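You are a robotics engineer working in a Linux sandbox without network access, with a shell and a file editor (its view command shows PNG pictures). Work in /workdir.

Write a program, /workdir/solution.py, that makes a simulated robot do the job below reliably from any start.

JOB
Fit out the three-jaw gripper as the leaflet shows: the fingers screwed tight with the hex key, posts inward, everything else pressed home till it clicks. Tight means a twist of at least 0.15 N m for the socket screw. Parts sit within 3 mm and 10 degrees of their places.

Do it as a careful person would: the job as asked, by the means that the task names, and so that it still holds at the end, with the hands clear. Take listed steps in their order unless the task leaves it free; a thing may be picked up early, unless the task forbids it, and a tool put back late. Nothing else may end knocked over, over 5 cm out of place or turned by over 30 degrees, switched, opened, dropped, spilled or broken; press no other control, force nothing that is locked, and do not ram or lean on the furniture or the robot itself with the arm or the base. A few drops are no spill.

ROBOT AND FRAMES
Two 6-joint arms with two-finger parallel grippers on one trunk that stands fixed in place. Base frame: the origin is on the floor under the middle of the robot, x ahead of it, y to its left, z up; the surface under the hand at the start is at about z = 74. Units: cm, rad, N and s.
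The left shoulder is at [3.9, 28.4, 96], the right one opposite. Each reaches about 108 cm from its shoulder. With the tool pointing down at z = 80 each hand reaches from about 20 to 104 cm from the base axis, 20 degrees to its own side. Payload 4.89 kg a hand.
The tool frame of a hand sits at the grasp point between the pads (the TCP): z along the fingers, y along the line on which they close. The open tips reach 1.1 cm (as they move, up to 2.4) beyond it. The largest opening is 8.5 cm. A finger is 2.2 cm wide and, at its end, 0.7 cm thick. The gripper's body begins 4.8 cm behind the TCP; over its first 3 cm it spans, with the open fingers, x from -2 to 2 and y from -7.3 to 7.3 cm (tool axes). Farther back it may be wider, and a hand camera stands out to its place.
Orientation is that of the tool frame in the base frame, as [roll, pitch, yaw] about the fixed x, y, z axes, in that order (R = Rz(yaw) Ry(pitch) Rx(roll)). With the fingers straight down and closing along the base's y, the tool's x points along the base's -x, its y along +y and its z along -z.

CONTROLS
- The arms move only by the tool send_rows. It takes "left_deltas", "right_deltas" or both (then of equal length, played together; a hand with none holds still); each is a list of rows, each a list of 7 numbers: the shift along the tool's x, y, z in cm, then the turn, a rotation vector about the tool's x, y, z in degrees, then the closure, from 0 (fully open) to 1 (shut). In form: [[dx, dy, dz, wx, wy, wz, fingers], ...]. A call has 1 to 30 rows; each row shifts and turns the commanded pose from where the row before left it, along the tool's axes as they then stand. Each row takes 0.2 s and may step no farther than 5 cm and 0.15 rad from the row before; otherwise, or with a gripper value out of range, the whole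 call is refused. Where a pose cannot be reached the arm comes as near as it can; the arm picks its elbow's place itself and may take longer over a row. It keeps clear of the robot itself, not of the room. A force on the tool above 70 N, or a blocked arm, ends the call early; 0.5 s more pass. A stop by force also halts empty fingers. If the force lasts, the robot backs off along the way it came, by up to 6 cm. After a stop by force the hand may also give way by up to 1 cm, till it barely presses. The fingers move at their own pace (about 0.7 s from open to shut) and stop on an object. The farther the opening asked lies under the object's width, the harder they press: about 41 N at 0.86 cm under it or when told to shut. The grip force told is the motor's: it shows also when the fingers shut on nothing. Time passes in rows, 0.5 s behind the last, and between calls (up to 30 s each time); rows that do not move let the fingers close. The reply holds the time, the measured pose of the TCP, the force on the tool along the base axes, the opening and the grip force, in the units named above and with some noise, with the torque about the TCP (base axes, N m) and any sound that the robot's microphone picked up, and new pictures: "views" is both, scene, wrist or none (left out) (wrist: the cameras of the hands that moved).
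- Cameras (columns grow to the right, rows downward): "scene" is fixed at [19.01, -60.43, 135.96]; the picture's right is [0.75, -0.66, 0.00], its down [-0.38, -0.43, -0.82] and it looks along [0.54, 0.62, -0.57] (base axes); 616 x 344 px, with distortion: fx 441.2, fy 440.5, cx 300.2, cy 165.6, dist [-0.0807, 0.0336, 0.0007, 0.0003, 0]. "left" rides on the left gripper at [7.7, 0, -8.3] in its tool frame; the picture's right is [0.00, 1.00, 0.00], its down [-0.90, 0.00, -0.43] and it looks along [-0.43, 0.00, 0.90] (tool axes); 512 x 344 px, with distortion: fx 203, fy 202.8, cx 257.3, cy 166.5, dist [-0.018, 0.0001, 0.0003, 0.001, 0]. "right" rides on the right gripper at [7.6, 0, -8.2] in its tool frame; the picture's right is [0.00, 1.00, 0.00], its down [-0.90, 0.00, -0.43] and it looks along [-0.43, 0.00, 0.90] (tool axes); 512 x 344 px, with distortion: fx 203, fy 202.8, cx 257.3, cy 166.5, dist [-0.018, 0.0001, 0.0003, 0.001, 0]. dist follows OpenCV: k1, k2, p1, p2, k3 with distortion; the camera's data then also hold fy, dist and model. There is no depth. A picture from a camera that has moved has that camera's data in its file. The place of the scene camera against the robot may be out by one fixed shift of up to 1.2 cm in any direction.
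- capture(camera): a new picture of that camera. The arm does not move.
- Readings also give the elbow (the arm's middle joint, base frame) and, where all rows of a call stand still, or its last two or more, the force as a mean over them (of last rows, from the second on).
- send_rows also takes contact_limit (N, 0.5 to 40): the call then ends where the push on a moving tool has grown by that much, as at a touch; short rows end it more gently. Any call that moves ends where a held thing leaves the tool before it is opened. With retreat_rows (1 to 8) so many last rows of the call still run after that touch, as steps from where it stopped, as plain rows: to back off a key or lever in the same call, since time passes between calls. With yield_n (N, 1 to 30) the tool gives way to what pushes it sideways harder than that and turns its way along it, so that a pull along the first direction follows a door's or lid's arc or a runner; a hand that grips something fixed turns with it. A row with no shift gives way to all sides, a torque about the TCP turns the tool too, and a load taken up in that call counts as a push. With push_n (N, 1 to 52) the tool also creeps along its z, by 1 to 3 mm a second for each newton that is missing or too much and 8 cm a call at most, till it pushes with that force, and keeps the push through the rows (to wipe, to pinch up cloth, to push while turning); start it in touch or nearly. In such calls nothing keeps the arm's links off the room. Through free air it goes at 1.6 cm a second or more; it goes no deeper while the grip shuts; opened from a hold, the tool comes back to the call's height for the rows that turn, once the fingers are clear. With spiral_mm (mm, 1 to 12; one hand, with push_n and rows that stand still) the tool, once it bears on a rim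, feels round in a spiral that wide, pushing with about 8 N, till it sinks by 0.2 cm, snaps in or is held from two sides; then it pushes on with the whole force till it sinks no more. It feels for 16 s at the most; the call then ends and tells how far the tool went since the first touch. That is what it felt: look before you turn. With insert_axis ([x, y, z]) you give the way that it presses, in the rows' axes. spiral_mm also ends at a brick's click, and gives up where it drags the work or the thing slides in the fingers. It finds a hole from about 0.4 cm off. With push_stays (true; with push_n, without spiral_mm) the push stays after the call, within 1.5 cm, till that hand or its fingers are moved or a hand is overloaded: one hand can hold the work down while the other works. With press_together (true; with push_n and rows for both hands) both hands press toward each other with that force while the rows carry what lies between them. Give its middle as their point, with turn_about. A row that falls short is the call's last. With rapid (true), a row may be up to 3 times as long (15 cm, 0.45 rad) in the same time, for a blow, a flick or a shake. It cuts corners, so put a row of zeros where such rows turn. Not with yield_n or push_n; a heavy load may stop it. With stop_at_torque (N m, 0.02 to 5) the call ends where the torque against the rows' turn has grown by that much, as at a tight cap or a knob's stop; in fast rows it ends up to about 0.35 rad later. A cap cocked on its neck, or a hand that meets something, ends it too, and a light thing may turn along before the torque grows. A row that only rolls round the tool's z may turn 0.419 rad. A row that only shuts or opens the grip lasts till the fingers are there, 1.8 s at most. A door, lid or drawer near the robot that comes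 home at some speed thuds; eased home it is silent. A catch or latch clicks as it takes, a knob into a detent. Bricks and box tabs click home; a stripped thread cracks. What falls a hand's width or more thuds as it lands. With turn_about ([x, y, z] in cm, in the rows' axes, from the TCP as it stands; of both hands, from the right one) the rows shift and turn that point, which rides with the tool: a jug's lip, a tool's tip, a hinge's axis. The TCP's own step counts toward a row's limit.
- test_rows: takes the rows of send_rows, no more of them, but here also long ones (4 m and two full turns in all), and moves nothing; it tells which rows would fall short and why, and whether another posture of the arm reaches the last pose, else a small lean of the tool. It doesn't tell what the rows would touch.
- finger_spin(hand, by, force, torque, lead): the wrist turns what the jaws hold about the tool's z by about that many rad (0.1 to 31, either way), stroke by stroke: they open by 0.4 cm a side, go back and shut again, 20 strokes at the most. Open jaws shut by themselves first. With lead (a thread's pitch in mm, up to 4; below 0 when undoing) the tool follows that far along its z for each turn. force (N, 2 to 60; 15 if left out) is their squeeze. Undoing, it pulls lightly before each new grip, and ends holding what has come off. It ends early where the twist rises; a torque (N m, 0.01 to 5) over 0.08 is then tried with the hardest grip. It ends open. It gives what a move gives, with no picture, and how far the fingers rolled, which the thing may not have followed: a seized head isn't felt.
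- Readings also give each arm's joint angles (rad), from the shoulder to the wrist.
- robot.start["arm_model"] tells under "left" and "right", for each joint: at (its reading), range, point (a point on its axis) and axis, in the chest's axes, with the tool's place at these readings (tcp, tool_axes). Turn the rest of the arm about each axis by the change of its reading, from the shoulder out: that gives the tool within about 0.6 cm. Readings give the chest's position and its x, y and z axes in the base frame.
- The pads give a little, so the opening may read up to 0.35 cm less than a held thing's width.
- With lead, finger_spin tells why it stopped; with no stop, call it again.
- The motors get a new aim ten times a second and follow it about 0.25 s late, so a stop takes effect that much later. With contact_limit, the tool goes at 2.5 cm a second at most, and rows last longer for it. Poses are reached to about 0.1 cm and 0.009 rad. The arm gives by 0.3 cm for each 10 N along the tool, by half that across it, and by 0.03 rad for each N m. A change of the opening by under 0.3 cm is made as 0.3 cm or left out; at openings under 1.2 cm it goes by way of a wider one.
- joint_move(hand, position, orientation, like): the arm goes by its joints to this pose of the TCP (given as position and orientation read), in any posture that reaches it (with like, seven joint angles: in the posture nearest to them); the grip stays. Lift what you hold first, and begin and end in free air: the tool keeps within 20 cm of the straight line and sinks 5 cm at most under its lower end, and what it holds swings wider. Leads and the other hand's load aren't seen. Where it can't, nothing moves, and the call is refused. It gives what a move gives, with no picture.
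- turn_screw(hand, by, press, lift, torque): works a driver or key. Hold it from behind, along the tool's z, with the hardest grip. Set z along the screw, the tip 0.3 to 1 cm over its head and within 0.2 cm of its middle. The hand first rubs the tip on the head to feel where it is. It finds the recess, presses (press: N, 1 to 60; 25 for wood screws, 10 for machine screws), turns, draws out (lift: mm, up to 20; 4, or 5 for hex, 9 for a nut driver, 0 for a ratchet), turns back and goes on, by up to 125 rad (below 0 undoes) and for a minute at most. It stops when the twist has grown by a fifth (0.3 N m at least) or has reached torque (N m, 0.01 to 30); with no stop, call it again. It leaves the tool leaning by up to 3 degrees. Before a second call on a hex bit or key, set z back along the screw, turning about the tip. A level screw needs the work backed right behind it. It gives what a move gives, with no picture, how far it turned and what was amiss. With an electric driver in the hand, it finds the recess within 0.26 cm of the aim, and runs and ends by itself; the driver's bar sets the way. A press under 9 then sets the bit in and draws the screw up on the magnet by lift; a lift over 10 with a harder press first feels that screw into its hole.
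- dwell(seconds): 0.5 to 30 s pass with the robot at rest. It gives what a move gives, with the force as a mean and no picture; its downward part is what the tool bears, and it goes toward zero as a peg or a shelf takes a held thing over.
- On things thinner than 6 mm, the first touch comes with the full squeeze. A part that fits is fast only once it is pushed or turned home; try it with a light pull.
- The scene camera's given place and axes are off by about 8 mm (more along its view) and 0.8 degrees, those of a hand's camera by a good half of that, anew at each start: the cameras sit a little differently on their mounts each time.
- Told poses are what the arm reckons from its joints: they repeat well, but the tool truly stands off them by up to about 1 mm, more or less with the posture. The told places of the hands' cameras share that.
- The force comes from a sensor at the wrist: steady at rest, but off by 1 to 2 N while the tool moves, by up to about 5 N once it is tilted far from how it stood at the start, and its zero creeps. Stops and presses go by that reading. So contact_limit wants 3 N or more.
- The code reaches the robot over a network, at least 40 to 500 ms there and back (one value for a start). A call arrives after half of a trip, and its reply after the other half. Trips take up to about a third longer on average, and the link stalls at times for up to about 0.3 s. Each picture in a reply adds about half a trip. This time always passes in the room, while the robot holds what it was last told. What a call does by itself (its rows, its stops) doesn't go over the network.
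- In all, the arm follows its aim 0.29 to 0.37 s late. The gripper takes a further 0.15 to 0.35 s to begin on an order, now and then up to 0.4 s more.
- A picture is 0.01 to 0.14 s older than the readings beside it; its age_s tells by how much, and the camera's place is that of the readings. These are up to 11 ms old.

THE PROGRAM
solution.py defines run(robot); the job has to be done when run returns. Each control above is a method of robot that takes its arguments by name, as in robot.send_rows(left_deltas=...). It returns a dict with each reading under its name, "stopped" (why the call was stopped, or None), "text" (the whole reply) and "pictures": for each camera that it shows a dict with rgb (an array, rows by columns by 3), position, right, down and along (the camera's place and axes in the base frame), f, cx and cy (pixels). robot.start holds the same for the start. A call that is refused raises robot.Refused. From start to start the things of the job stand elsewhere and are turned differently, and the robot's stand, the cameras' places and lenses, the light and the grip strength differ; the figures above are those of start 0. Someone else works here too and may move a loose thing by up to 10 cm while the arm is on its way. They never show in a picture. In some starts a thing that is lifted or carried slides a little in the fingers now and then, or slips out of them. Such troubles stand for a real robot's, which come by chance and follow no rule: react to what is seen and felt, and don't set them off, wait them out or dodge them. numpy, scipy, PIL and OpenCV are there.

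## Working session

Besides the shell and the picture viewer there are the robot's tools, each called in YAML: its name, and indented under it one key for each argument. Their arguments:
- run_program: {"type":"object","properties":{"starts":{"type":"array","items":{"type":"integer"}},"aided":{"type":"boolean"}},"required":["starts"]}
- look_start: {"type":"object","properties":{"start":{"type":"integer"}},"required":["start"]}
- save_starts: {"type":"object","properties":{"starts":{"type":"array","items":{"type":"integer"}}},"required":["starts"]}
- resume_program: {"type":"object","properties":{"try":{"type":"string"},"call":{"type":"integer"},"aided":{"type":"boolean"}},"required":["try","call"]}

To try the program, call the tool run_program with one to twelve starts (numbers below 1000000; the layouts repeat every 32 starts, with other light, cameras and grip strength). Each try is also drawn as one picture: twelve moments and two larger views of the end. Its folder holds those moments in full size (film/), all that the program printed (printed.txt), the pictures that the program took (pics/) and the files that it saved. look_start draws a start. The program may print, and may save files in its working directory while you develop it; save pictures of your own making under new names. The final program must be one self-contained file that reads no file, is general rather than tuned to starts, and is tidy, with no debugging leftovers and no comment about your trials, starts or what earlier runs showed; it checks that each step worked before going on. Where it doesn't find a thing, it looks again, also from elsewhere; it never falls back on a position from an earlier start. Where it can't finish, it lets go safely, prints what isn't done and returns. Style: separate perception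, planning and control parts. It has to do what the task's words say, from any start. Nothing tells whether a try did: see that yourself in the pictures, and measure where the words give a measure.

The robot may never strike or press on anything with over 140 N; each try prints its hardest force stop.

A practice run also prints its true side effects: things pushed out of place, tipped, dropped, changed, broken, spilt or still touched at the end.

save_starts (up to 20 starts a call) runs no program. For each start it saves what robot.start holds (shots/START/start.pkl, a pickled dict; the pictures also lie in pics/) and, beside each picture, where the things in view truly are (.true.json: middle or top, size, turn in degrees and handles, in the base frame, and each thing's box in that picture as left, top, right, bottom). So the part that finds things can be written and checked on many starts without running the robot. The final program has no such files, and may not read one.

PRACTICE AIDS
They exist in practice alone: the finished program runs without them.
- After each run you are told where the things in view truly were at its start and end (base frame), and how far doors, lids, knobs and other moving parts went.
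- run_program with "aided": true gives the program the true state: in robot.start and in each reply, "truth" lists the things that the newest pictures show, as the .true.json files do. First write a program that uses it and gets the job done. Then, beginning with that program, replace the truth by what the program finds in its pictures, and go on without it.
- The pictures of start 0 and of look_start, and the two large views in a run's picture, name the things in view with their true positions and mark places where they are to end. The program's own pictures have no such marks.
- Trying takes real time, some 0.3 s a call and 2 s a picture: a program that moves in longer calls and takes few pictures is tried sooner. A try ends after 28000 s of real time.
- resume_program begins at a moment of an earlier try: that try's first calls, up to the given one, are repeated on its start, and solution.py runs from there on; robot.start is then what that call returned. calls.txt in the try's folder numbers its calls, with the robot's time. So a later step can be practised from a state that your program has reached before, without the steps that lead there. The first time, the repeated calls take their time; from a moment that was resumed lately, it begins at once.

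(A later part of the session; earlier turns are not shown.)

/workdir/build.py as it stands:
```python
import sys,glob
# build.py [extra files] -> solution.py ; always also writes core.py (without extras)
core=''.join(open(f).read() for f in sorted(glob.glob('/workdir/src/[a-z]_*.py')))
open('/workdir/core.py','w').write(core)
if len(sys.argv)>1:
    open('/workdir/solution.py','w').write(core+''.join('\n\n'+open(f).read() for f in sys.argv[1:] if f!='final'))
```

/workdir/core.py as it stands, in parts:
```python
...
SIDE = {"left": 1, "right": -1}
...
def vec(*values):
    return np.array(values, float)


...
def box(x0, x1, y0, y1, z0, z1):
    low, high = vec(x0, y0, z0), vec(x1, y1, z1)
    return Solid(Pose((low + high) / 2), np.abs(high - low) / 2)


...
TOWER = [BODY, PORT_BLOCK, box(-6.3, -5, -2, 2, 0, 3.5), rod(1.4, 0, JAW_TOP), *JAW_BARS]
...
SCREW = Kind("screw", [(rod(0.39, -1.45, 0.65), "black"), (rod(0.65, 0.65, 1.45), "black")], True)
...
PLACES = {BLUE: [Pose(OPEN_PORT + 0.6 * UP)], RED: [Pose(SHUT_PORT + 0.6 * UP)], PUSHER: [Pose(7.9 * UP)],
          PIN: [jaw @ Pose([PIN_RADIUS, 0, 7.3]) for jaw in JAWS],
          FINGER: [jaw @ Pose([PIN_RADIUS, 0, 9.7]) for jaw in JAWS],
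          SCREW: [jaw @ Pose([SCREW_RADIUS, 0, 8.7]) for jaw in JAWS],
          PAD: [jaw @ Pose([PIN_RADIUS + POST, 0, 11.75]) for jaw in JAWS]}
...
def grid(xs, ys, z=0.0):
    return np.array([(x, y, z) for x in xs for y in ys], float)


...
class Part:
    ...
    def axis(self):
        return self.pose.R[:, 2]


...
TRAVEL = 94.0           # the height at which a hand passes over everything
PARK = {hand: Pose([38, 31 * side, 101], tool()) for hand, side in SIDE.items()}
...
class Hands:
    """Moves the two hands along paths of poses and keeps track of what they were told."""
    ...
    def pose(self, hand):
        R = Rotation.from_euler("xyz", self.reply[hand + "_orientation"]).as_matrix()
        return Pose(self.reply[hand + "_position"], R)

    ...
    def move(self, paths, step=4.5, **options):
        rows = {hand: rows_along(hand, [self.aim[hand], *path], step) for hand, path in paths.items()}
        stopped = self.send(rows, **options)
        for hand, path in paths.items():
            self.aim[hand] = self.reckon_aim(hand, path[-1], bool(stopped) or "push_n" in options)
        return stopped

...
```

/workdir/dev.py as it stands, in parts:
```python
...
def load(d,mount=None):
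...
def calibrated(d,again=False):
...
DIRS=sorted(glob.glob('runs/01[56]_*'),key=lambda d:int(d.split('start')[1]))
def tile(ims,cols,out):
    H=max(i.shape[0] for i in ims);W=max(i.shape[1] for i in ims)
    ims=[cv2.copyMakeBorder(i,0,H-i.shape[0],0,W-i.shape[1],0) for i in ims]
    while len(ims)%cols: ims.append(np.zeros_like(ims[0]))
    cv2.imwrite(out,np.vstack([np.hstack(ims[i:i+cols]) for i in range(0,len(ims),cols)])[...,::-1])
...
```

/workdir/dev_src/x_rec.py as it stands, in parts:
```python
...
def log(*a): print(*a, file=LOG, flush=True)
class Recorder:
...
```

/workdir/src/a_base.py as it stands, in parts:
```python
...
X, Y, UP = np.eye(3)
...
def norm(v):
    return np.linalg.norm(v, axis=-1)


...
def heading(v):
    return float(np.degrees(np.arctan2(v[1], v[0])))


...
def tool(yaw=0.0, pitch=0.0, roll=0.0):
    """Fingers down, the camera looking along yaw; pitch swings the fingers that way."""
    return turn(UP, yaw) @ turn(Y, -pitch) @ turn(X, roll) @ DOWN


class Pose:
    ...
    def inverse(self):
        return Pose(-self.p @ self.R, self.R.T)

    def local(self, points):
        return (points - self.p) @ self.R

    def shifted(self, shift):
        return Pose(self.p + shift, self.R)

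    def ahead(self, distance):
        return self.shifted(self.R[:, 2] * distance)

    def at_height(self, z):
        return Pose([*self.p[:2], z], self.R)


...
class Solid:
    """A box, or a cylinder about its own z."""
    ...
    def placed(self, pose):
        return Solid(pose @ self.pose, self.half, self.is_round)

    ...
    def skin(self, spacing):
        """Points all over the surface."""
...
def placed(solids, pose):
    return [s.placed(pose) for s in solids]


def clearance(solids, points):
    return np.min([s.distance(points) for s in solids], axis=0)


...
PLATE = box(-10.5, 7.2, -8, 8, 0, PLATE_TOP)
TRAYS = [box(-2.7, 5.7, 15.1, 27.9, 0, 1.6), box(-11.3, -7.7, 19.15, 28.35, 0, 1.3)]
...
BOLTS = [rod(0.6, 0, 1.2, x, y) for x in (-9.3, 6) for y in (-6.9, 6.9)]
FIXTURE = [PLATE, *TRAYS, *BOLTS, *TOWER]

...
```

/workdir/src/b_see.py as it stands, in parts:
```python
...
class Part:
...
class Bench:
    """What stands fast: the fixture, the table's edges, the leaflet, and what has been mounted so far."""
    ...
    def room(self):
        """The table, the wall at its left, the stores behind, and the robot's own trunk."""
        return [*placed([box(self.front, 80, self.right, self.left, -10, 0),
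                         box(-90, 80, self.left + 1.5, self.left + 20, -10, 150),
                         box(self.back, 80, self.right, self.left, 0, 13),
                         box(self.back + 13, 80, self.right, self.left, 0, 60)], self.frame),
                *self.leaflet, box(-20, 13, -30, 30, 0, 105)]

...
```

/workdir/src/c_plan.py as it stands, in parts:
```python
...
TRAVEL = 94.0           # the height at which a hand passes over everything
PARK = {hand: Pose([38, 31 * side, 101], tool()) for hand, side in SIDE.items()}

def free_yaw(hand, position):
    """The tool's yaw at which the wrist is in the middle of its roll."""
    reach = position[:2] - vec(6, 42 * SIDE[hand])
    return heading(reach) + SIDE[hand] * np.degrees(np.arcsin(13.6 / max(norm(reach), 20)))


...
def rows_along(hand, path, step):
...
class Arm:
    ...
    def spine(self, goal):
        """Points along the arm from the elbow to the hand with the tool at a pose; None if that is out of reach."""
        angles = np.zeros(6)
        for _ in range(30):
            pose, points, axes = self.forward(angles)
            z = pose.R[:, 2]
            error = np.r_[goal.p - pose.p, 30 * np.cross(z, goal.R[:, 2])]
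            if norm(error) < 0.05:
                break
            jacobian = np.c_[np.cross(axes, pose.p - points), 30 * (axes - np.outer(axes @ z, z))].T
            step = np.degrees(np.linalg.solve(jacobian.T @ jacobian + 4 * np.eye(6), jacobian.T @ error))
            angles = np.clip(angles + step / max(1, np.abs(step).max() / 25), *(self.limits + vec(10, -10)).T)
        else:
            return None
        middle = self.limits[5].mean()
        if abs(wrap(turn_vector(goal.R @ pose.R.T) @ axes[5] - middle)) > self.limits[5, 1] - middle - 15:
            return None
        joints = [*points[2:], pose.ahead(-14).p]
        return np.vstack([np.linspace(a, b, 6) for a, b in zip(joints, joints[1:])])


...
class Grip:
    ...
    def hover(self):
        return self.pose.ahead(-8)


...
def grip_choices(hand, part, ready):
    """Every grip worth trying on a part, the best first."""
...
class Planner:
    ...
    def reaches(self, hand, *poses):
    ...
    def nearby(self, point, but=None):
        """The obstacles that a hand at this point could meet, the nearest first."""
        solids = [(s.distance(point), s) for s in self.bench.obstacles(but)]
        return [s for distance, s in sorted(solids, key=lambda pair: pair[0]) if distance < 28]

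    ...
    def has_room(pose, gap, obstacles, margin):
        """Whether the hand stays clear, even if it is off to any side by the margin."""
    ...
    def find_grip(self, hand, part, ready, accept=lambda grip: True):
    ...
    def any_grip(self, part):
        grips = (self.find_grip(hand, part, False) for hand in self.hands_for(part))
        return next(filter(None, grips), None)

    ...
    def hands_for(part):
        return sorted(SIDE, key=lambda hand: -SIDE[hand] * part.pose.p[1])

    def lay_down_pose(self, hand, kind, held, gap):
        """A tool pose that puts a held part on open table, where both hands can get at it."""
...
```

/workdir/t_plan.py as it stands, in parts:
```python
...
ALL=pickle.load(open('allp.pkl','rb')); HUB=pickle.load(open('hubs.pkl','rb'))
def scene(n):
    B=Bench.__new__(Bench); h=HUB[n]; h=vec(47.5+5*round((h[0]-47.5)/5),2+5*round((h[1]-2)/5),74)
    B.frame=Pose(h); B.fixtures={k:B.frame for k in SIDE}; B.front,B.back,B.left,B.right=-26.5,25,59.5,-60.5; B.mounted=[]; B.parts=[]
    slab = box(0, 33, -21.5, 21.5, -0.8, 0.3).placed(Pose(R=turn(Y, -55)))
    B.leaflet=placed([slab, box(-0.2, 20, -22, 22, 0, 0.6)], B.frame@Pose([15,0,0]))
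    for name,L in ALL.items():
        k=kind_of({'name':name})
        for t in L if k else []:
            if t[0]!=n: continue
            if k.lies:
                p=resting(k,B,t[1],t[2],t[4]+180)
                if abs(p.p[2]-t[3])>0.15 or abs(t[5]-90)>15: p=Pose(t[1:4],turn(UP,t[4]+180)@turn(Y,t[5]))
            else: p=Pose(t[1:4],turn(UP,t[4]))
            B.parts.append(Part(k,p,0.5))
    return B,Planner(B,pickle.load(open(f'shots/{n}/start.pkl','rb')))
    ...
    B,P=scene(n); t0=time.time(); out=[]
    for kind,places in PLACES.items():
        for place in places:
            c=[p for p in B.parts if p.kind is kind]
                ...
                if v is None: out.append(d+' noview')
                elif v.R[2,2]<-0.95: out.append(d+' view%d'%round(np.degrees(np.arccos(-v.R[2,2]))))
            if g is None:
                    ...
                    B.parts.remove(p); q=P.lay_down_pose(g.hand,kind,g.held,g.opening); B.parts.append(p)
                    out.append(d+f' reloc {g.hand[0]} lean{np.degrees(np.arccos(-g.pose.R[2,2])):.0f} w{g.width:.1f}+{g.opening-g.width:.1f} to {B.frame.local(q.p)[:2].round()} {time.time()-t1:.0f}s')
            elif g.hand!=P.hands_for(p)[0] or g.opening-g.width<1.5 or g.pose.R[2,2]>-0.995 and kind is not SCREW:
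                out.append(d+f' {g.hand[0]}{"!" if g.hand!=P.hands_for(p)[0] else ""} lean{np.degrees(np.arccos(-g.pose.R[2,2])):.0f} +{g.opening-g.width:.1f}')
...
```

```bash
cd /workdir && sed -i 's/        joints = \[\*points\[2:\], pose.ahead(-14).p\]\n//' src/c_plan.py && python3 - <<'E'
s=open('src/c_plan.py').read()
s=s.replace('''        joints = [*points[2:], pose.ahead(-14).p]
        return np.vstack([np.linspace(a, b, 6) for a, b in zip(joints, joints[1:])])''','''        return np.vstack([np.linspace(a, b, 6) for a, b in zip(points[2:], points[3:])])''')
open('src/c_plan.py','w').write(s)
E
python3 build.py; (python3 t_plan.py $(seq 0 15) > o1.txt 2>&1 &  python3 t_plan.py $(seq 16 31) > o2.txt 2>&1; wait); cat o1.txt o2.txt | cut -c1-420
```

```text
0 [72.5 -3. ] 3s blu@[12 12] l lean0 +1.0 | pin@[-8  7] NO GRIP | pin@[-14   0] noview | pin@[-14   0] reloc r lean36 w1.0+1.6 to [-20.  -2.] 0s | fin@[  0 -13] r lean0 +1.0 | pad@[-3 10] l lean0 +1.0
1 [62.5 -3. ] 1s blu@[-4 11] reloc l lean12 w1.6+1.6 to [-19.   9.] 0s | pin@[ 6 12] noview | pin@[ 6 12] l lean0 +1.0 | pin@[10 -9] noview | scr@[ 9 25] reloc l lean0 w1.3+1.6 to [-19.   9.] 0s
2 [47.5  2. ] 5s red@[-22  18] NO GRIP | pus@[-12   6] NO GRIP | pin@[ 9 -4] noview | pin@[ 9 -4] NO GRIP | scr@[4 9] reloc l lean0 w1.3+1.0 to [-15.  14.] 0s | scr@[-22   2] NO GRIP
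3 [57.5  2. ] 1s fin@[-16   0] l lean0 +1.0 | fin@[ -6 -12] reloc r lean36 w2.0+1.6 to [-19.  -7.] 0s
4 [52.5 -3. ] 1s pin@[-21  32] view10 | pin@[-21  32] NO GRIP | pin@[-6 13] noview | pin@[7 6] reloc l lean26 w1.0+1.6 to [-20.   9.] 0s | pad@[-13  -1] r lean0 +1.0
5 [62.5  7. ] 1s red@[18 31] l lean8 +1.0 | pin@[ 8 20] noview | pin@[  9 -17] r lean0 +1.0 | scr@[15 24] reloc l lean1 w2.9+1.6 to [-19.   6.] 0s
6 [52.5  2. ] 4s red@[12  4] reloc l lean0 w3.6+1.6 to [-20.  24.] 0s | pin@[-14   8] l lean0 +1.0 | scr@[0 8] reloc l lean12 w2.9+1.6 to [-20.   5.] 1s | scr@[-8 -6] NO GRIP
7 [47.5  2. ] 1s red@[-14  30] NO GRIP | pus@[-19  23] NO GRIP | pin@[-2  8] reloc l lean14 w1.0+1.6 to [-15.  13.] 0s | pin@[  2 -12] view10 | pin@[  2 -12] r lean0 +1.0 | fin@[-20  -1] NO GRIP | scr@[-17  -6] l! lean7 +1.6 | scr@[ 12 -16] r lean7 +0.6 | pad@[-19 -14] l! lean0 +1.6
8 [57.5 -3. ] 1s pin@[ 4 -9] view10 | pin@[ 4 -9] reloc r lean8 w1.0+1.6 to [-21. -10.] 0s | fin@[ -4 -14] r lean0 +1.0 | pad@[-10 -22] reloc r lean0 w1.8+1.6 to [-19. -11.] 0s
9 [47.5 -3. ] 5s red@[ 8 19] reloc l lean0 w3.6+1.6 to [-10.  14.] 0s | pin@[  1 -11] view0 | scr@[-9 -7] NO GRIP
10 [52.5  2. ] 1s pus@[-20  33] NO GRIP | scr@[4 9] reloc l lean16 w1.3+1.6 to [-20.   2.] 0s | scr@[-22   9] r! lean7 +1.6 | scr@[-1 12] l lean7 +0.6
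11 [47.5 -3. ] 1s blu@[-14  -3] r lean8 +1.0 | red@[-18  12] r! lean0 +1.6 | pin@[-11  38] NO GRIP | pin@[ 9 17] noview | fin@[ -6 -23] r lean0 +0.6 | scr@[13 -2] reloc r lean0 w1.3+0.6 to [-13. -15.] 1s | scr@[-22   1] NO GRIP | pad@[-21  -9] NO GRIP
12 [62.5 -3. ] 3s red@[-2 10] reloc l lean0 w3.6+1.6 to [-20.  12.] 0s | pin@[10  6] noview | scr@[10 -5] reloc r lean0 w1.3+1.6 to [-20.  -3.] 0s | scr@[ 7 -3] NO GRIP
13 [47.5 -3. ] 1s red@[-2 10] reloc l lean0 w3.6+1.6 to [-12.  14.] 0s | pin@[-20  -4] noview | pin@[-20  -4] l! lean0 +1.6 | pin@[ 9 25] reloc l lean0 w1.0+1.6 to [-12.  13.] 0s | fin@[-18 -17] reloc l lean24 w5.2+1.6 to [-12.  13.] 0s | scr@[-14   7] l lean7 +1.0
14 [57.5 -3. ] 3s blu@[9 6] l lean0 +0.6 | pin@[10 18] noview | pin@[ 7 11] noview | pin@[ 7 11] l lean0 +1.0 | scr@[11  2] NO GRIP | pad@[ 19 -25] reloc r lean24 w1.8+1.6 to [-19.  -3.] 1s
15 [52.5  2. ] 1s red@[-16  32] l lean8 +1.6 | pin@[-21  30] view0 | pin@[-21  30] NO GRIP | pin@[11 -4] noview | pin@[11 -4] r lean0 +1.0 | scr@[2 7] reloc l lean15 w2.9+1.6 to [-19.   4.] 1s
16 [52.5  2. ] 5s red@[-6 26] NO GRIP | pus@[-8 16] reloc l lean0 w2.4+1.6 to [-18.   4.] 0s | fin@[-20 -29] reloc r lean12 w2.0+1.6 to [-19. -15.] 0s | fin@[ -5 -17] reloc r lean36 w2.0+1.6 to [-19. -15.] 0s | scr@[ 8 -2] NO GRIP
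17 [67.5  2. ] 1s red@[-4 10] reloc l lean0 w3.6+1.6 to [-20.  10.] 0s | pus@[9 2] reloc l lean0 w2.4+1.0 to [-19.  10.] 0s | pin@[  9 -16] view0 | scr@[11 -4] reloc r lean0 w1.3+1.6 to [-18.  -7.] 0s | scr@[ -6 -13] reloc r lean1 w2.9+1.6 to [-18.  -7.] 0s | pad@[  1 -30] reloc r lean0 w1.8+1.6 to [-20.  -8.] 0s
18 [77.5 12. ] 4s pus@[ 9 -1] NO GRIP | pin@[-16  -9] r! lean0 +1.6 | pin@[ 8 12] noview | pin@[ 8 12] reloc l lean0 w1.0+1.6 to [-19.  -9.] 0s | pin@[-7 11] noview | pin@[-7 11] l lean0 +0.6 | fin@[  2 -13] l! lean0 +1.0 | fin@[  7 -30] reloc r lean0 w2.0+1.6 to [-18. -18.] 0s | scr@[7 6] NO GRIP | scr@[11  5] reloc l lean1 w2.9+1.0 to [-19.  -9.] 1s | pad@[-20 -27] l! lean0 +1.6
19 [52.5 -3. ] 4s red@[2 9] reloc l lean38 w3.6+0.6 to [-20.  15.] 1s | pus@[-14  -8] r lean8 +1.6 | pin@[-4 20] NO GRIP | scr@[-6 12] reloc l lean1 w2.9+1.6 to [-19.   9.] 0s
20 [52.5  2. ] 2s blu@[-7 16] l lean0 +1.0 | pin@[ 1 -9] reloc r lean39 w1.0+1.0 to [ -2. -15.] 1s | fin@[-15  -3] reloc r lean8 w2.0+1.6 to [-20.  -6.] 0s | scr@[ 9 -2] reloc r lean24 w1.3+1.6 to [-20.  -6.] 0s
21 [52.5  2. ] 3s blu@[-21  -3] reloc r lean0 w3.6+1.6 to [ -6. -24.] 0s | pin@[-4 10] noview | pin@[ -5 -11] noview | pin@[ 7 12] noview | scr@[ 1 -8] NO GRIP
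22 [47.5  2. ] 1s pin@[-16  27] noview | pin@[-16  27] NO GRIP | pin@[10 -1] noview | pin@[10 -1] reloc l lean24 w1.0+1.6 to [-15.  13.] 0s | fin@[-20  -4] NO GRIP | scr@[-22   8] NO GRIP
23 [57.5  2. ] 1s pin@[9 9] noview | pin@[9 9] l lean0 +1.0 | pin@[-15   3] view10 | pin@[-15   3] reloc l lean0 w2.7+1.6 to [-20.   4.] 0s
24 [72.5 -3. ] 1s red@[ 9 17] l lean8 +0.6 | pin@[-6 12] noview | pin@[-6 12] reloc l lean0 w2.7+1.6 to [-14.  14.] 0s
25 [52.5 -3. ] 1s pin@[10  6] noview | scr@[17 26] reloc l lean1 w2.9+1.6 to [-18.   9.] 0s | scr@[-1 10] reloc l lean24 w1.3+1.6 to [-18.   9.] 0s | pad@[-21 -26] NO GRIP
26 [62.5 -3. ] 1s pin@[ 9 20] noview | pin@[ 9 20] l lean0 +0.6 | pin@[ 0 11] noview | pin@[ 0 11] reloc l lean0 w2.7+1.6 to [-20.  24.] 0s | fin@[10  5] reloc l lean0 w5.2+1.6 to [-19.  24.] 0s | scr@[19 31] l lean7 +1.0
27 [52.5 -3. ] 2s pin@[ 5 12] noview | pin@[ 5 12] l lean0 +1.0 | pin@[ 5 -9] reloc r lean39 w1.0+1.0 to [-19.  -2.] 1s | pin@[-15   6] reloc l lean0 w2.7+1.6 to [-20.   9.] 0s | scr@[-20  25] reloc l lean0 w1.3+1.6 to [-19.   9.] 0s | scr@[ 8 29] reloc l lean1 w2.9+1.6 to [-18.   9.] 0s | pad@[10  1] reloc r lean24 w1.8+1.6 to [-18.  -3.] 1s | pad@[9 6] l lean0 +1.0
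28 [47.5 -3. ] 1s red@[ 6 32] l lean0 +1.0 | pus@[ 2 10] reloc l lean8 w3.4+1.6 to [-14.  13.] 0s | pin@[-7 14] view0 | fin@[ -2 -14] reloc r lean8 w2.0+1.6 to [ -6. -20.] 0s | scr@[10 -5] reloc r lean0 w1.3+1.6 to [-15. -14.] 0s | scr@[-23  19] NO GRIP
29 [47.5  2. ] 1s red@[-6 28] reloc l lean0 w3.6+1.6 to [  7. -21.] 0s | pus@[-22  -8] NO GRIP | pin@[ -7 -12] noview | pin@[-18  13] r! lean0 +1.6 | fin@[-13 -32] reloc r lean12 w2.0+1.6 to [  4. -21.] 0s | fin@[  3 -12] r lean0 +1.0 | scr@[2 8] reloc l lean14 w2.9+1.6 to [  7. -15.] 0s | scr@[-21   6] NO GRIP
30 [52.5 -3. ] 3s pin@[9 0] noview | pin@[9 0] NO GRIP | pin@[11  8] noview | pin@[11  8] reloc l lean0 w1.0+1.6 to [-18.   7.] 0s | fin@[-20 -32] NO GRIP | pad@[-23 -14] reloc l lean12 w1.8+1.6 to [-20.   9.] 0s | pad@[-12 -24] reloc r lean0 w1.8+1.6 to [-20.  -3.] 0s
31 [52.5 -3. ] 1s scr@[ 5 11] reloc l lean0 w1.3+1.6 to [-18.  11.] 0s | scr@[-10  31] l lean7 +1.0
```

```bash
cd /workdir && cat > dev_src/x_reach.py <<'E'
def run(robot):
    robot = Recorder(robot); H = Hands(robot)
    H.move({h: [PARK[h]] for h in SIDE}); log(H.reply['left_elbow'], H.reply['left_position'])
    first = True
    for h in ['left']:
        for x in (20, 23, 26, 30):
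            line = ''
            for y in (-10, -4, 2, 8, 14, 20, 26, 32, 38, 44):
                p = vec(x, y, 76.5); s = ''
                for dy in (0, 90, -90, 150):
                    Q = Pose(p, tool(free_yaw(h, p) + dy))
                    rows = rows_along(h, [H.aim[h], Q.at_height(94), Q], 12)
                    r = robot.r.test_rows(**{h + '_deltas': [[*map(float, q), 0.5] for q in rows[:30]]})
                    t = r['text']
                    s += '.' if 'short' not in t and 'not' not in t else 'X'
                    if first or (s[-1] == 'X' and dy == 0): log(x, y, dy, len(rows), t[:300]); first = False
                line += f' {y}:{s}'
            log('ROW', x, line)
E
python3 build.py dev_src/x_rec.py dev_src/x_reach.py
```

```text
(no output)
```

run_program:
  starts: [2]
  aided: true

```text
start 2: the program ran to its end; ended at 18 s after 161 calls; force stops 0; side effects: none; picture: runs/017_start2/film.png
truly, at the start (base frame, cm): gripper finger middle [54.8, -10.6, 76.3], turned 149.0 degrees; gripper finger middle [38.9, -12.5, 76.3], turned 111.0 degrees; gripper finger middle [57.7, -21.4, 76.3], turned 106.0 degrees; brass pusher middle [35.3, 7.7, 75.2], turned 40.0 degrees; blue air coupling middle [49.3, 34.5, 74.8], turned 79.0 degrees; red air coupling middle [25.9, 20.1, 74.8], turned 13.0 degrees; dowel pin middle [29.3, 11.1, 74.5], turned 2.0 degrees; dowel pin middle [57.1, 39.7, 74.5], turned 67.0 degrees; dowel pin middle [56.9, -2.3, 74.5], turned 24.0 degrees; socket screw middle [51.7, 11.0, 74.5], turned 91.0 degrees; socket screw middle [57.9, 21.0, 74.5], turned 37.0 degrees; socket screw middle [25.4, 4.1, 74.5], turned 156.0 degrees; orange finger pad middle [52.7, -24.4, 74.9], turned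 167.0 degrees; orange finger pad middle [48.9, -23.7, 74.9], turned 5.0 degrees; orange finger pad middle [46.1, -17.1, 74.9], turned 174.0 degrees; tee-handle hex key middle [41.5, -35.3, 79.5], turned 3.0 degrees
truly, at the end (base frame, cm): gripper finger middle [54.8, -10.6, 76.3], turned 149.0 degrees; gripper finger middle [38.9, -12.5, 76.3], turned 111.0 degrees; gripper finger middle [57.7, -21.4, 76.3], turned 106.0 degrees; brass pusher middle [35.3, 7.7, 75.2], turned 40.0 degrees; blue air coupling middle [49.3, 34.5, 74.8], turned 79.0 degrees; dowel pin middle [29.3, 11.1, 74.5], turned 2.0 degrees; dowel pin middle [57.1, 39.7, 74.5], turned 67.0 degrees; dowel pin middle [56.9, -2.3, 74.5], turned 24.0 degrees; socket screw middle [51.7, 11.0, 74.5], turned 91.0 degrees; socket screw middle [57.9, 21.0, 74.5], turned 37.0 degrees; socket screw middle [25.4, 4.1, 74.5], turned 156.0 degrees; orange finger pad middle [52.7, -24.4, 74.9], turned 167.0 degrees; orange finger pad middle [48.9, -23.7, 74.9], turned 5.0 degrees; orange finger pad middle [46.1, -17.1, 74.9], turned 174.0 degrees; tee-handle hex key middle [41.5, -35.3, 79.5], turned 3.0 degrees; key holder middle [41.5, -35.3, 76.2], turned -87.0 degrees
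```

```bash
cd /workdir && grep ROW runs/017_start2/log.txt; grep -v ROW runs/017_start2/log.txt | cut -c1-300 | head -14; python3 - <<'E'
import cv2
im=cv2.imread('runs/017_start2/film.png'); print(im.shape)
import glob; print(sorted(glob.glob('runs/017_start2/film/*')))
E
```

```text
ROW 20  -10:XXXX -4:XXXX 2:XXXX 8:XXXX 14:XXXX 20:XXXX 26:XXXX 32:XXXX 38:XXXX 44:XXXX
ROW 23  -10:.... -4:.... 2:.... 8:.... 14:.... 20:.... 26:XXXX 32:XXXX 38:XXXX 44:XXXX
ROW 26  -10:.... -4:.... 2:.... 8:.... 14:.... 20:.... 26:XXXX 32:XXXX 38:XXXX 44:XXXX
ROW 30  -10:.... -4:.... 2:.... 8:.... 14:.... 20:.... 26:.... 32:XXXX 38:XXXX 44:XXXX
#1  t=1.9 {} | l[6] [37.96, 30.98, 100.99] lean[-0.3, -0.1] yaw-0.1 F[0.8, -0.5, -0.3] Tz0.01 g8.52/0.0 | r[6] [37.99, -30.99, 100.95] lean[0.1, 0.0] yaw0.0 F[0.0, -0.3, -0.1] Tz-0.01 g8.52/0.0 
[-10.9, 39.89, 134.89] [37.96, 30.98, 100.99]
20 -10 0 10 left hand would fall short: row 10 (row 10: the arm would meet the robot's body; short by 4.8 cm and 0.0 rad; no clear posture reaches the last pose from here)
20 -4 0 9 left hand would fall short: row 9 (row 9: the arm would meet the robot's body; short by 4.8 cm and 0.0 rad; no clear posture reaches the last pose from here)
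20 2 0 9 left hand would fall short: row 9 (row 9: the arm would meet the robot's body; short by 4.8 cm and 0.0 rad; no clear posture reaches the last pose from here)
20 8 0 8 left hand would fall short: row 8 (row 8: the arm would meet the robot's body; short by 4.8 cm and 0.0 rad; no clear posture reaches the last pose from here)
20 14 0 7 left hand would fall short: row 7 (row 7: the arm would meet the robot's body; short by 4.7 cm and 0.0 rad; no clear posture reaches the last pose from here)
20 20 0 6 left hand would fall short: row 6 (row 6: the arm would meet the robot's body; short by 4.0 cm and 0.0 rad; no clear posture reaches the last pose from here; it does with the tool turned by [-0.227, 0.122, 0.0] rad about the base axes)
20 26 0 4 left hand would fall short: row 3, 4 (row 3: the arm would meet the robot's body; short by 6.0 cm and 0.0 rad; no clear posture reaches the last pose from here; it does with the tool turned by [-0.157, 0.209, 0.0] rad about the base axes)
20 32 0 4 left hand would fall short: row 2, 3, 4 (row 2: the arm would meet the robot's body; short by 2.1 cm and 0.017 rad; no clear posture reaches the last pose from here; it does with the tool turned by [-0.07, 0.524, 0.0] rad about the base axes)
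20 38 0 6 left hand would fall short: row 4, 5, 6 (row 4: the arm would meet the robot's body; short by 3.8 cm and 0.087 rad; no clear posture reaches the last pose from here; it does with the tool turned by [0.157, 0.506, 0.0] rad about the base axes)
20 44 0 9 left hand would fall short: row 6, 7, 8, 9 (row 6: the arm would meet the robot's body; short by 1.5 cm and 0.052 rad; no clear posture reaches the last pose from here)
23 26 0 4 left hand would fall short: row 4 (row 4: the arm would meet the robot's body; short by 7.5 cm and 0.0 rad; no clear posture reaches the last pose from here; it does with the tool turned by [-0.262, 0.035, 0.0] rad about the base axes)
23 32 0 4 left hand would fall short: row 3, 4 (row 3: the arm would meet the robot's body; short by 8.6 cm and 0.0 rad; no clear posture reaches the last pose from here; it does with the tool turned by [0.227, -0.14, 0.0] rad about the base axes)
(1000, 1280, 3)
['runs/017_start2/film/00_0s.png', 'runs/017_start2/film/01_0s.png', 'runs/017_start2/film/02_5s.png', 'runs/017_start2/film/03_5s.png', 'runs/017_start2/film/04_5s.png', 'runs/017_start2/film/05_10s.png', 'runs/017_start2/film/06_10s.png', 'runs/017_start2/film/07_15s.png', 'runs/017_start2/film/08_15s.png', 'runs/017_start2/film/09_15s.png', 'runs/017_start2/film/10_18s.png', 'runs/017_start2/film/11_18s.png']
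```

View /workdir/runs/017_start2/film.png

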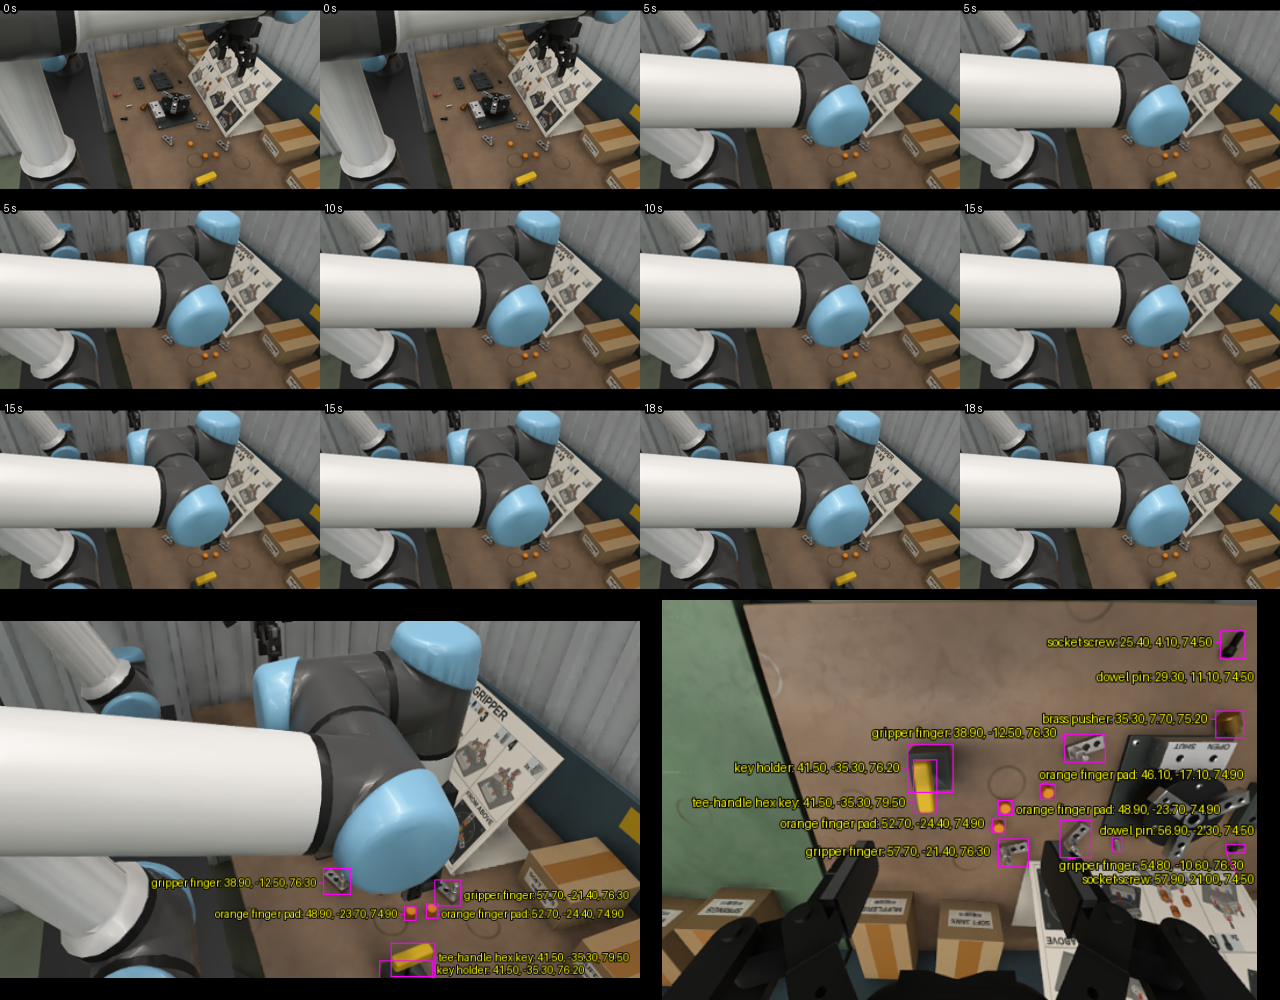

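```bash
cd /workdir && python3 - <<'E'
s=open('src/c_plan.py').read()
s=s.replace('''PARK = {hand: Pose([38, 31 * side, 101], tool()) for hand, side in SIDE.items()}''','''PARK = {"left": Pose([50, 35, 102], tool()), "right": Pose([48, -46, 102], tool())}''')
s=s.replace('''        middle = self.limits[5].mean()
''','''        if norm((points[3] - points[0])[:2]) < 15.5 or min(points[5, 0], goal.p[0]) < 23:
            return None
        middle = self.limits[5].mean()
''')
open('src/c_plan.py','w').write(s)
s=open('src/b_see.py').read()
s=s.replace('''"""The table, the wall at its left, the stores behind, and the robot's own trunk."""''','''"""The table, the wall at its left, the stores behind, and the leaflet."""''')
s=s.replace('''*self.leaflet, box(-20, 13, -30, 30, 0, 105)]''','''*self.leaflet]''')
open('src/b_see.py','w').write(s)
E
python3 build.py; python3 - <<'E'
from t_det import *
o={}
for d in DIRS:
    V,F,M,OK=calibrated(d); B=Bench(F,[v for v in V if v.tag=='survey']); n=int(d.split('start')[1])
    o[n]=[(s.pose.p,s.pose.R,s.half) for s in B.leaflet]; le=B.frame.inverse()@B.leaflet[1].pose@Pose([-9.9,0,0]); print(n,le.p.round(1),round(heading(le.R[:,0])),B.front,B.back,B.left,B.right,end=' | ')
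pickle.dump(o,open('leaf.pkl','wb'))
E
python3 - <<'E'
s=open('/workdir/t_plan.py').read()
s=s.replace("    for name,L in ALL","    if n in LEAF: B.leaflet=[Solid(Pose(p,R),h) for p,R,h in LEAF[n]]\n    for name,L in ALL")
s=s.replace("def scene","LEAF=pickle.load(open('leaf.pkl','rb'))\ndef scene")
s=s.replace("    for kind,places in PLACES.items():\n        for place","""    for p in list(B.parts):
        if clearance(TOWER,B.frame.local(p.pose.p))<5:
            B.mounted=[Part(k,B.frame@pl) for k in list(PLACES)[:list(PLACES).index(p.kind)+1] for pl in PLACES[k]]; keep=B.parts; B.parts=[]
            ok=any(P.find_grip(h,p,True) for h in SIDE); B.mounted=[]; B.parts=keep
            if ok: continue
            g=P.any_grip(p); d=f'{p.kind.name[:3]}@{B.frame.local(p.pose.p).round(1)[:2]}'
            B.parts.remove(p)
            if g is None: out.append('EARLY '+d+f' yaw{heading(p.axis):.0f} NO GRIP'); continue
            q=P.lay_down_pose(g.hand,p.kind,g.held,g.opening); B.parts.append(Part(p.kind,q@g.held))
            out.append('early '+d+f' lean{np.degrees(np.arccos(-g.pose.R[2,2])):.0f} w{g.width:.1f}+{g.opening-g.width:.1f}')
    for kind,places in PLACES.items():
        for place""")
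s=s.replace("elif g.hand!=P.hands_for(p)[0] or g.opening-g.width<1.5 or g.pose.R[2,2]>-0.995 and kind is not SCREW:","elif g.hand!=P.hands_for(p)[0]:")
s=s.replace(" to {B.frame.local(q.p)[:2].round()} {time.time()-t1:.0f}s","").replace("elif v.R[2,2]<-0.95","elif 0")
open('/workdir/t_plan.py','w').write(s)
E
echo; (python3 t_plan.py $(seq 0 15) > o1.txt 2>&1 &  python3 t_plan.py $(seq 16 31) > o2.txt 2>&1; wait); cat o1.txt o2.txt | tr '|' '\n' | grep -c early;  cat o1.txt o2.txt | tr '|' '\n' | grep -c reloc; cat o1.txt o2.txt | tr '|' '\n' | grep -c noview; cat o1.txt o2.txt | awk -F'|' '{split($1,a," "); for(i=1;i<=NF;i++) if ($i ~ /NO |missing|!|Error|lean[34]/) print a[1], $i}'
```

```text
0 [18.2  1.   0.3] -9 -26.5 25.0 60.0 -60.5 | 4 [12.7  1.   0.3] -9 -26.5 25.0 60.0 -60.5 | 6 [16.5  1.   0.3] 0 -26.5 25.5 60.0 -60.5 | 7 [17.  -0.   0.3] 5 -27.0 25.0 60.0 -60.5 | 8 [ 9.5 -0.5  0.3] 5 -26.5 19.0 60.0 -60.5 | 9 [16.6 -2.   0.3] 11 -27.0 25.0 60.0 -60.5 | 10 [17.4 -3.   0.3] 7 -26.5 25.0 60.0 -60.5 | 12 [16.3 -0.5  0.3] 4 -26.5 25.0 60.0 -60.5 | 15 [17.5 -0.   0.3] 0 -26.5 23.5 60.0 -60.0 | 16 [15.6 -1.   0.3] 5 -26.5 25.0 60.0 -60.5 | 18 [16.3 -2.5  0.3] 1 -26.5 23.5 60.0 -60.0 | 19 [13.9 -2.   0.3] 3 -26.5 25.0 60.0 -60.0 | 20 [14.8  0.5  0.3] -4 -26.5 25.0 60.0 -60.0 | 21 [12.   0.5  0.3] 0 -26.5 25.0 60.0 -60.5 | 29 [17.  -2.9  0.3] 15 -26.5 25.0 60.0 -60.5 | 
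25
38
25
0 0 [72.5 -3. ] 3s EARLY pin@[-7.8  7.4] yaw33 NO GRIP 
0  early pin@[-14.4   0.3] lean36 w1.0+1.6 
0  pin missing
2 2 [47.5  2. ] 5s EARLY pus@[-12.2   5.7] yaw-140 NO GRIP 
2  EARLY pin@[ 9.4 -4.3] yaw-156 NO GRIP 
2  red@[-22  18] r! lean0 +1.6 
2  pusher missing 
2  pin missing 
3 3 [57.5  2. ] 1s fin@[ -6 -12] reloc r lean36 w2.0+1.6
4  pin@[-21  32] r! lean0 +1.6 
6  EARLY scr@[-8.4 -6.5] yaw-39 NO GRIP 
6  screw missing
7  red@[-14  30] r! lean8 +1.6 
7  pus@[-19  23] r! lean0 +1.6
8  pin@[15 29] NO GRIP 
9 9 [47.5 -3. ] 4s EARLY scr@[-8.9 -6.8] yaw-121 NO GRIP 
9  screw missing
12  EARLY scr@[ 6.7 -3.1] yaw-80 NO GRIP 
12  screw missing
14  scr@[11  2] NO GRIP 
16  red@[-6 26] NO GRIP 
16  fin@[-20 -29] l! lean0 +1.6 
16  fin@[ -5 -17] reloc r lean36 w2.0+1.6
18 18 [77.5 12. ] 3s EARLY scr@[7.2 6. ] yaw-103 NO GRIP 
18  pus@[ 9 -1] NO GRIP 
18  pin@[-16  -9] r! lean0 +1.6 
18  fin@[  2 -13] l! lean0 +1.0 
18  screw missing 
18  pad@[-20 -27] l! lean0 +1.6
19 19 [52.5 -3. ] 4s early red@[2.  8.8] lean38 w3.6+0.6 
19  pin@[-4 20] NO GRIP 
20 20 [52.5  2. ] 1s early pin@[ 1.3 -8.6] lean39 w1.0+1.0 
21 21 [52.5  2. ] 2s EARLY scr@[ 1.3 -8.2] yaw54 NO GRIP 
21  screw missing
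22  pin@[-16  27] r! lean0 +1.6
25  pad@[-21 -26] l! lean0 +1.6
27 27 [52.5 -3. ] 2s early pin@[ 4.8 -8.6] lean39 w1.0+1.0 
27  scr@[-20  25] r! lean7 +1.6 
29  fin@[-13 -32] l! lean0 +1.6
30 30 [52.5 -3. ] 3s EARLY pin@[8.7 0.1] yaw-36 NO GRIP 
30  pin missing 
30  fin@[-20 -32] l! lean0 +1.6 
```

```bash
cd /workdir && python3 - <<'E'
s=open('src/a_base.py').read()
s=s.replace("FIXTURE = [PLATE, *TRAYS, *BOLTS, *TOWER]","FIXTURE = [PLATE, *TRAYS, *TOWER]")
open('src/a_base.py','w').write(s)
E
python3 build.py; cat > t_why.py <<'E'
from t_plan import *
from collections import Counter
ims=[]
for a in sys.argv[1:]:
    n,x,y=map(float,a.split(',')); B,P=scene(int(n))
    p=min(B.parts,key=lambda p:norm(B.frame.local(p.pose.p)[:2]-vec(x,y)))
    ob=P.nearby(p.pose.p,p); c=Counter(); body=np.vstack([s.skin(0.6) for s in placed(p.kind.solids,p.pose)])
    h=P.hands_for(p)[0]; best=(-9,)
    for g in grip_choices(h,p,False):
        m=(g.opening-g.width)/5
        if not P.has_room(g.pose,g.opening,ob,m):
            c['room']+=1; continue
        wo=[g.pose.ahead(-2), g.pose.ahead(-5), g.hover, g.hover.shifted(4 * UP)]
        c['closed' if not P.has_room(g.pose,g.width,ob,0) else 'reach' if not P.reaches(h,g.pose,g.hover.at_height(TRAVEL)) else 'body' if not all(clearance(ob, body + q.p - g.pose.p).min() > 0 for q in wo) else 'way' if not all(P.has_room(q,g.opening,ob,m) for q in wo) else 'ok']+=1
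    print(a,p.kind.name,B.frame.local(p.pose.p).round(2),'axis',p.axis.round(2),dict(c),'pen %.2f'%clearance(ob,body).min())
    pts=p.pose.p+grid(np.arange(7,-7,-0.05),np.arange(7,-7,-0.05)).reshape(280,280,3); im=np.zeros((280,280,3),'u1')
    for z in (74.3,75,76,77.5,79,81,84):
        pts[...,2]=z; im[clearance(ob[:12],pts)<0]=int(60+(z-74)*19)
    for z in (0,):
        pts[...,2]=p.pose.p[2]; im[clearance(p.solids,pts)<0]=(255,0,0)
    cv2.putText(im,a,(3,12),0,0.45,(0,255,0)); ims.append(im)
tile(ims,5,'v/a.png')
E
python3 t_why.py 0,-8,7 2,-12,6 2,9,-4 6,-8,-6 9,-9,-7 12,7,-3 18,7,6 21,1,-8 30,9,0 16,-6,26 19,-4,20 14,11,2 18,9,-1 8,15,29 19,2,9
```

```text
0,-8,7 pin [-7.8  7.4  1.3] axis [0.84 0.54 0.  ] {'room': 4507, 'ok': 19, 'closed': 10} pen 0.00
2,-12,6 pusher [-12.2   5.7   1.2] axis [-0.77 -0.64  0.  ] {'room': 4478, 'closed': 28, 'ok': 15, 'reach': 15} pen 0.00
2,9,-4 pin [ 9.4 -4.3  0.5] axis [-0.91 -0.41  0.  ] {'room': 4533, 'reach': 3} pen 0.00
6,-8,-6 screw [-8.4  -6.5   1.36] axis [ 0.77 -0.62  0.12] {'room': 4536} pen 0.00
9,-9,-7 screw [-8.9  -6.8   1.36] axis [-0.51 -0.85  0.12] {'room': 4530, 'ok': 6} pen 0.00
12,7,-3 screw [ 6.7  -3.1   1.36] axis [ 0.17 -0.98  0.12] {'room': 4536} pen 0.00
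18,7,6 screw [7.2 6.  1.1] axis [-0.2  -0.88 -0.42] {'room': 4530, 'closed': 6} pen -0.39
21,1,-8 screw [ 1.3 -8.2  1. ] axis [ 0.55  0.76 -0.34] {'room': 4536} pen -0.36
30,9,0 pin [8.7 0.1 0.5] axis [ 0.81 -0.59  0.  ] {'room': 4536} pen 0.00
16,-6,26 red coupling [-5.9 25.8  0.8] axis [-0.48 -0.87  0.  ] {'room': 4536} pen 0.04
19,-4,20 pin [-4.2 20.4  0.5] axis [ 0.71 -0.71  0.  ] {'room': 4536} pen 0.00
14,11,2 screw [11.4   1.7   0.56] axis [ 0.32 -0.94  0.12] {'room': 4512, 'closed': 9, 'ok': 9, 'reach': 6} pen 0.00
18,9,-1 pusher [ 9.4 -0.8  1.2] axis [-0.85  0.53  0.  ] {'room': 4506, 'reach': 29, 'closed': 1} pen 0.00
8,15,29 pin [15.1 28.6  0.5] axis [0.87 0.5  0.  ] {'room': 4482, 'closed': 18, 'ok': 21, 'reach': 15} pen 0.00
19,2,9 red coupling [2.   8.8  1.15] axis [ 0.69 -0.64  0.34] {'room': 4533, 'closed': 1, 'ok': 2} pen -0.03
```

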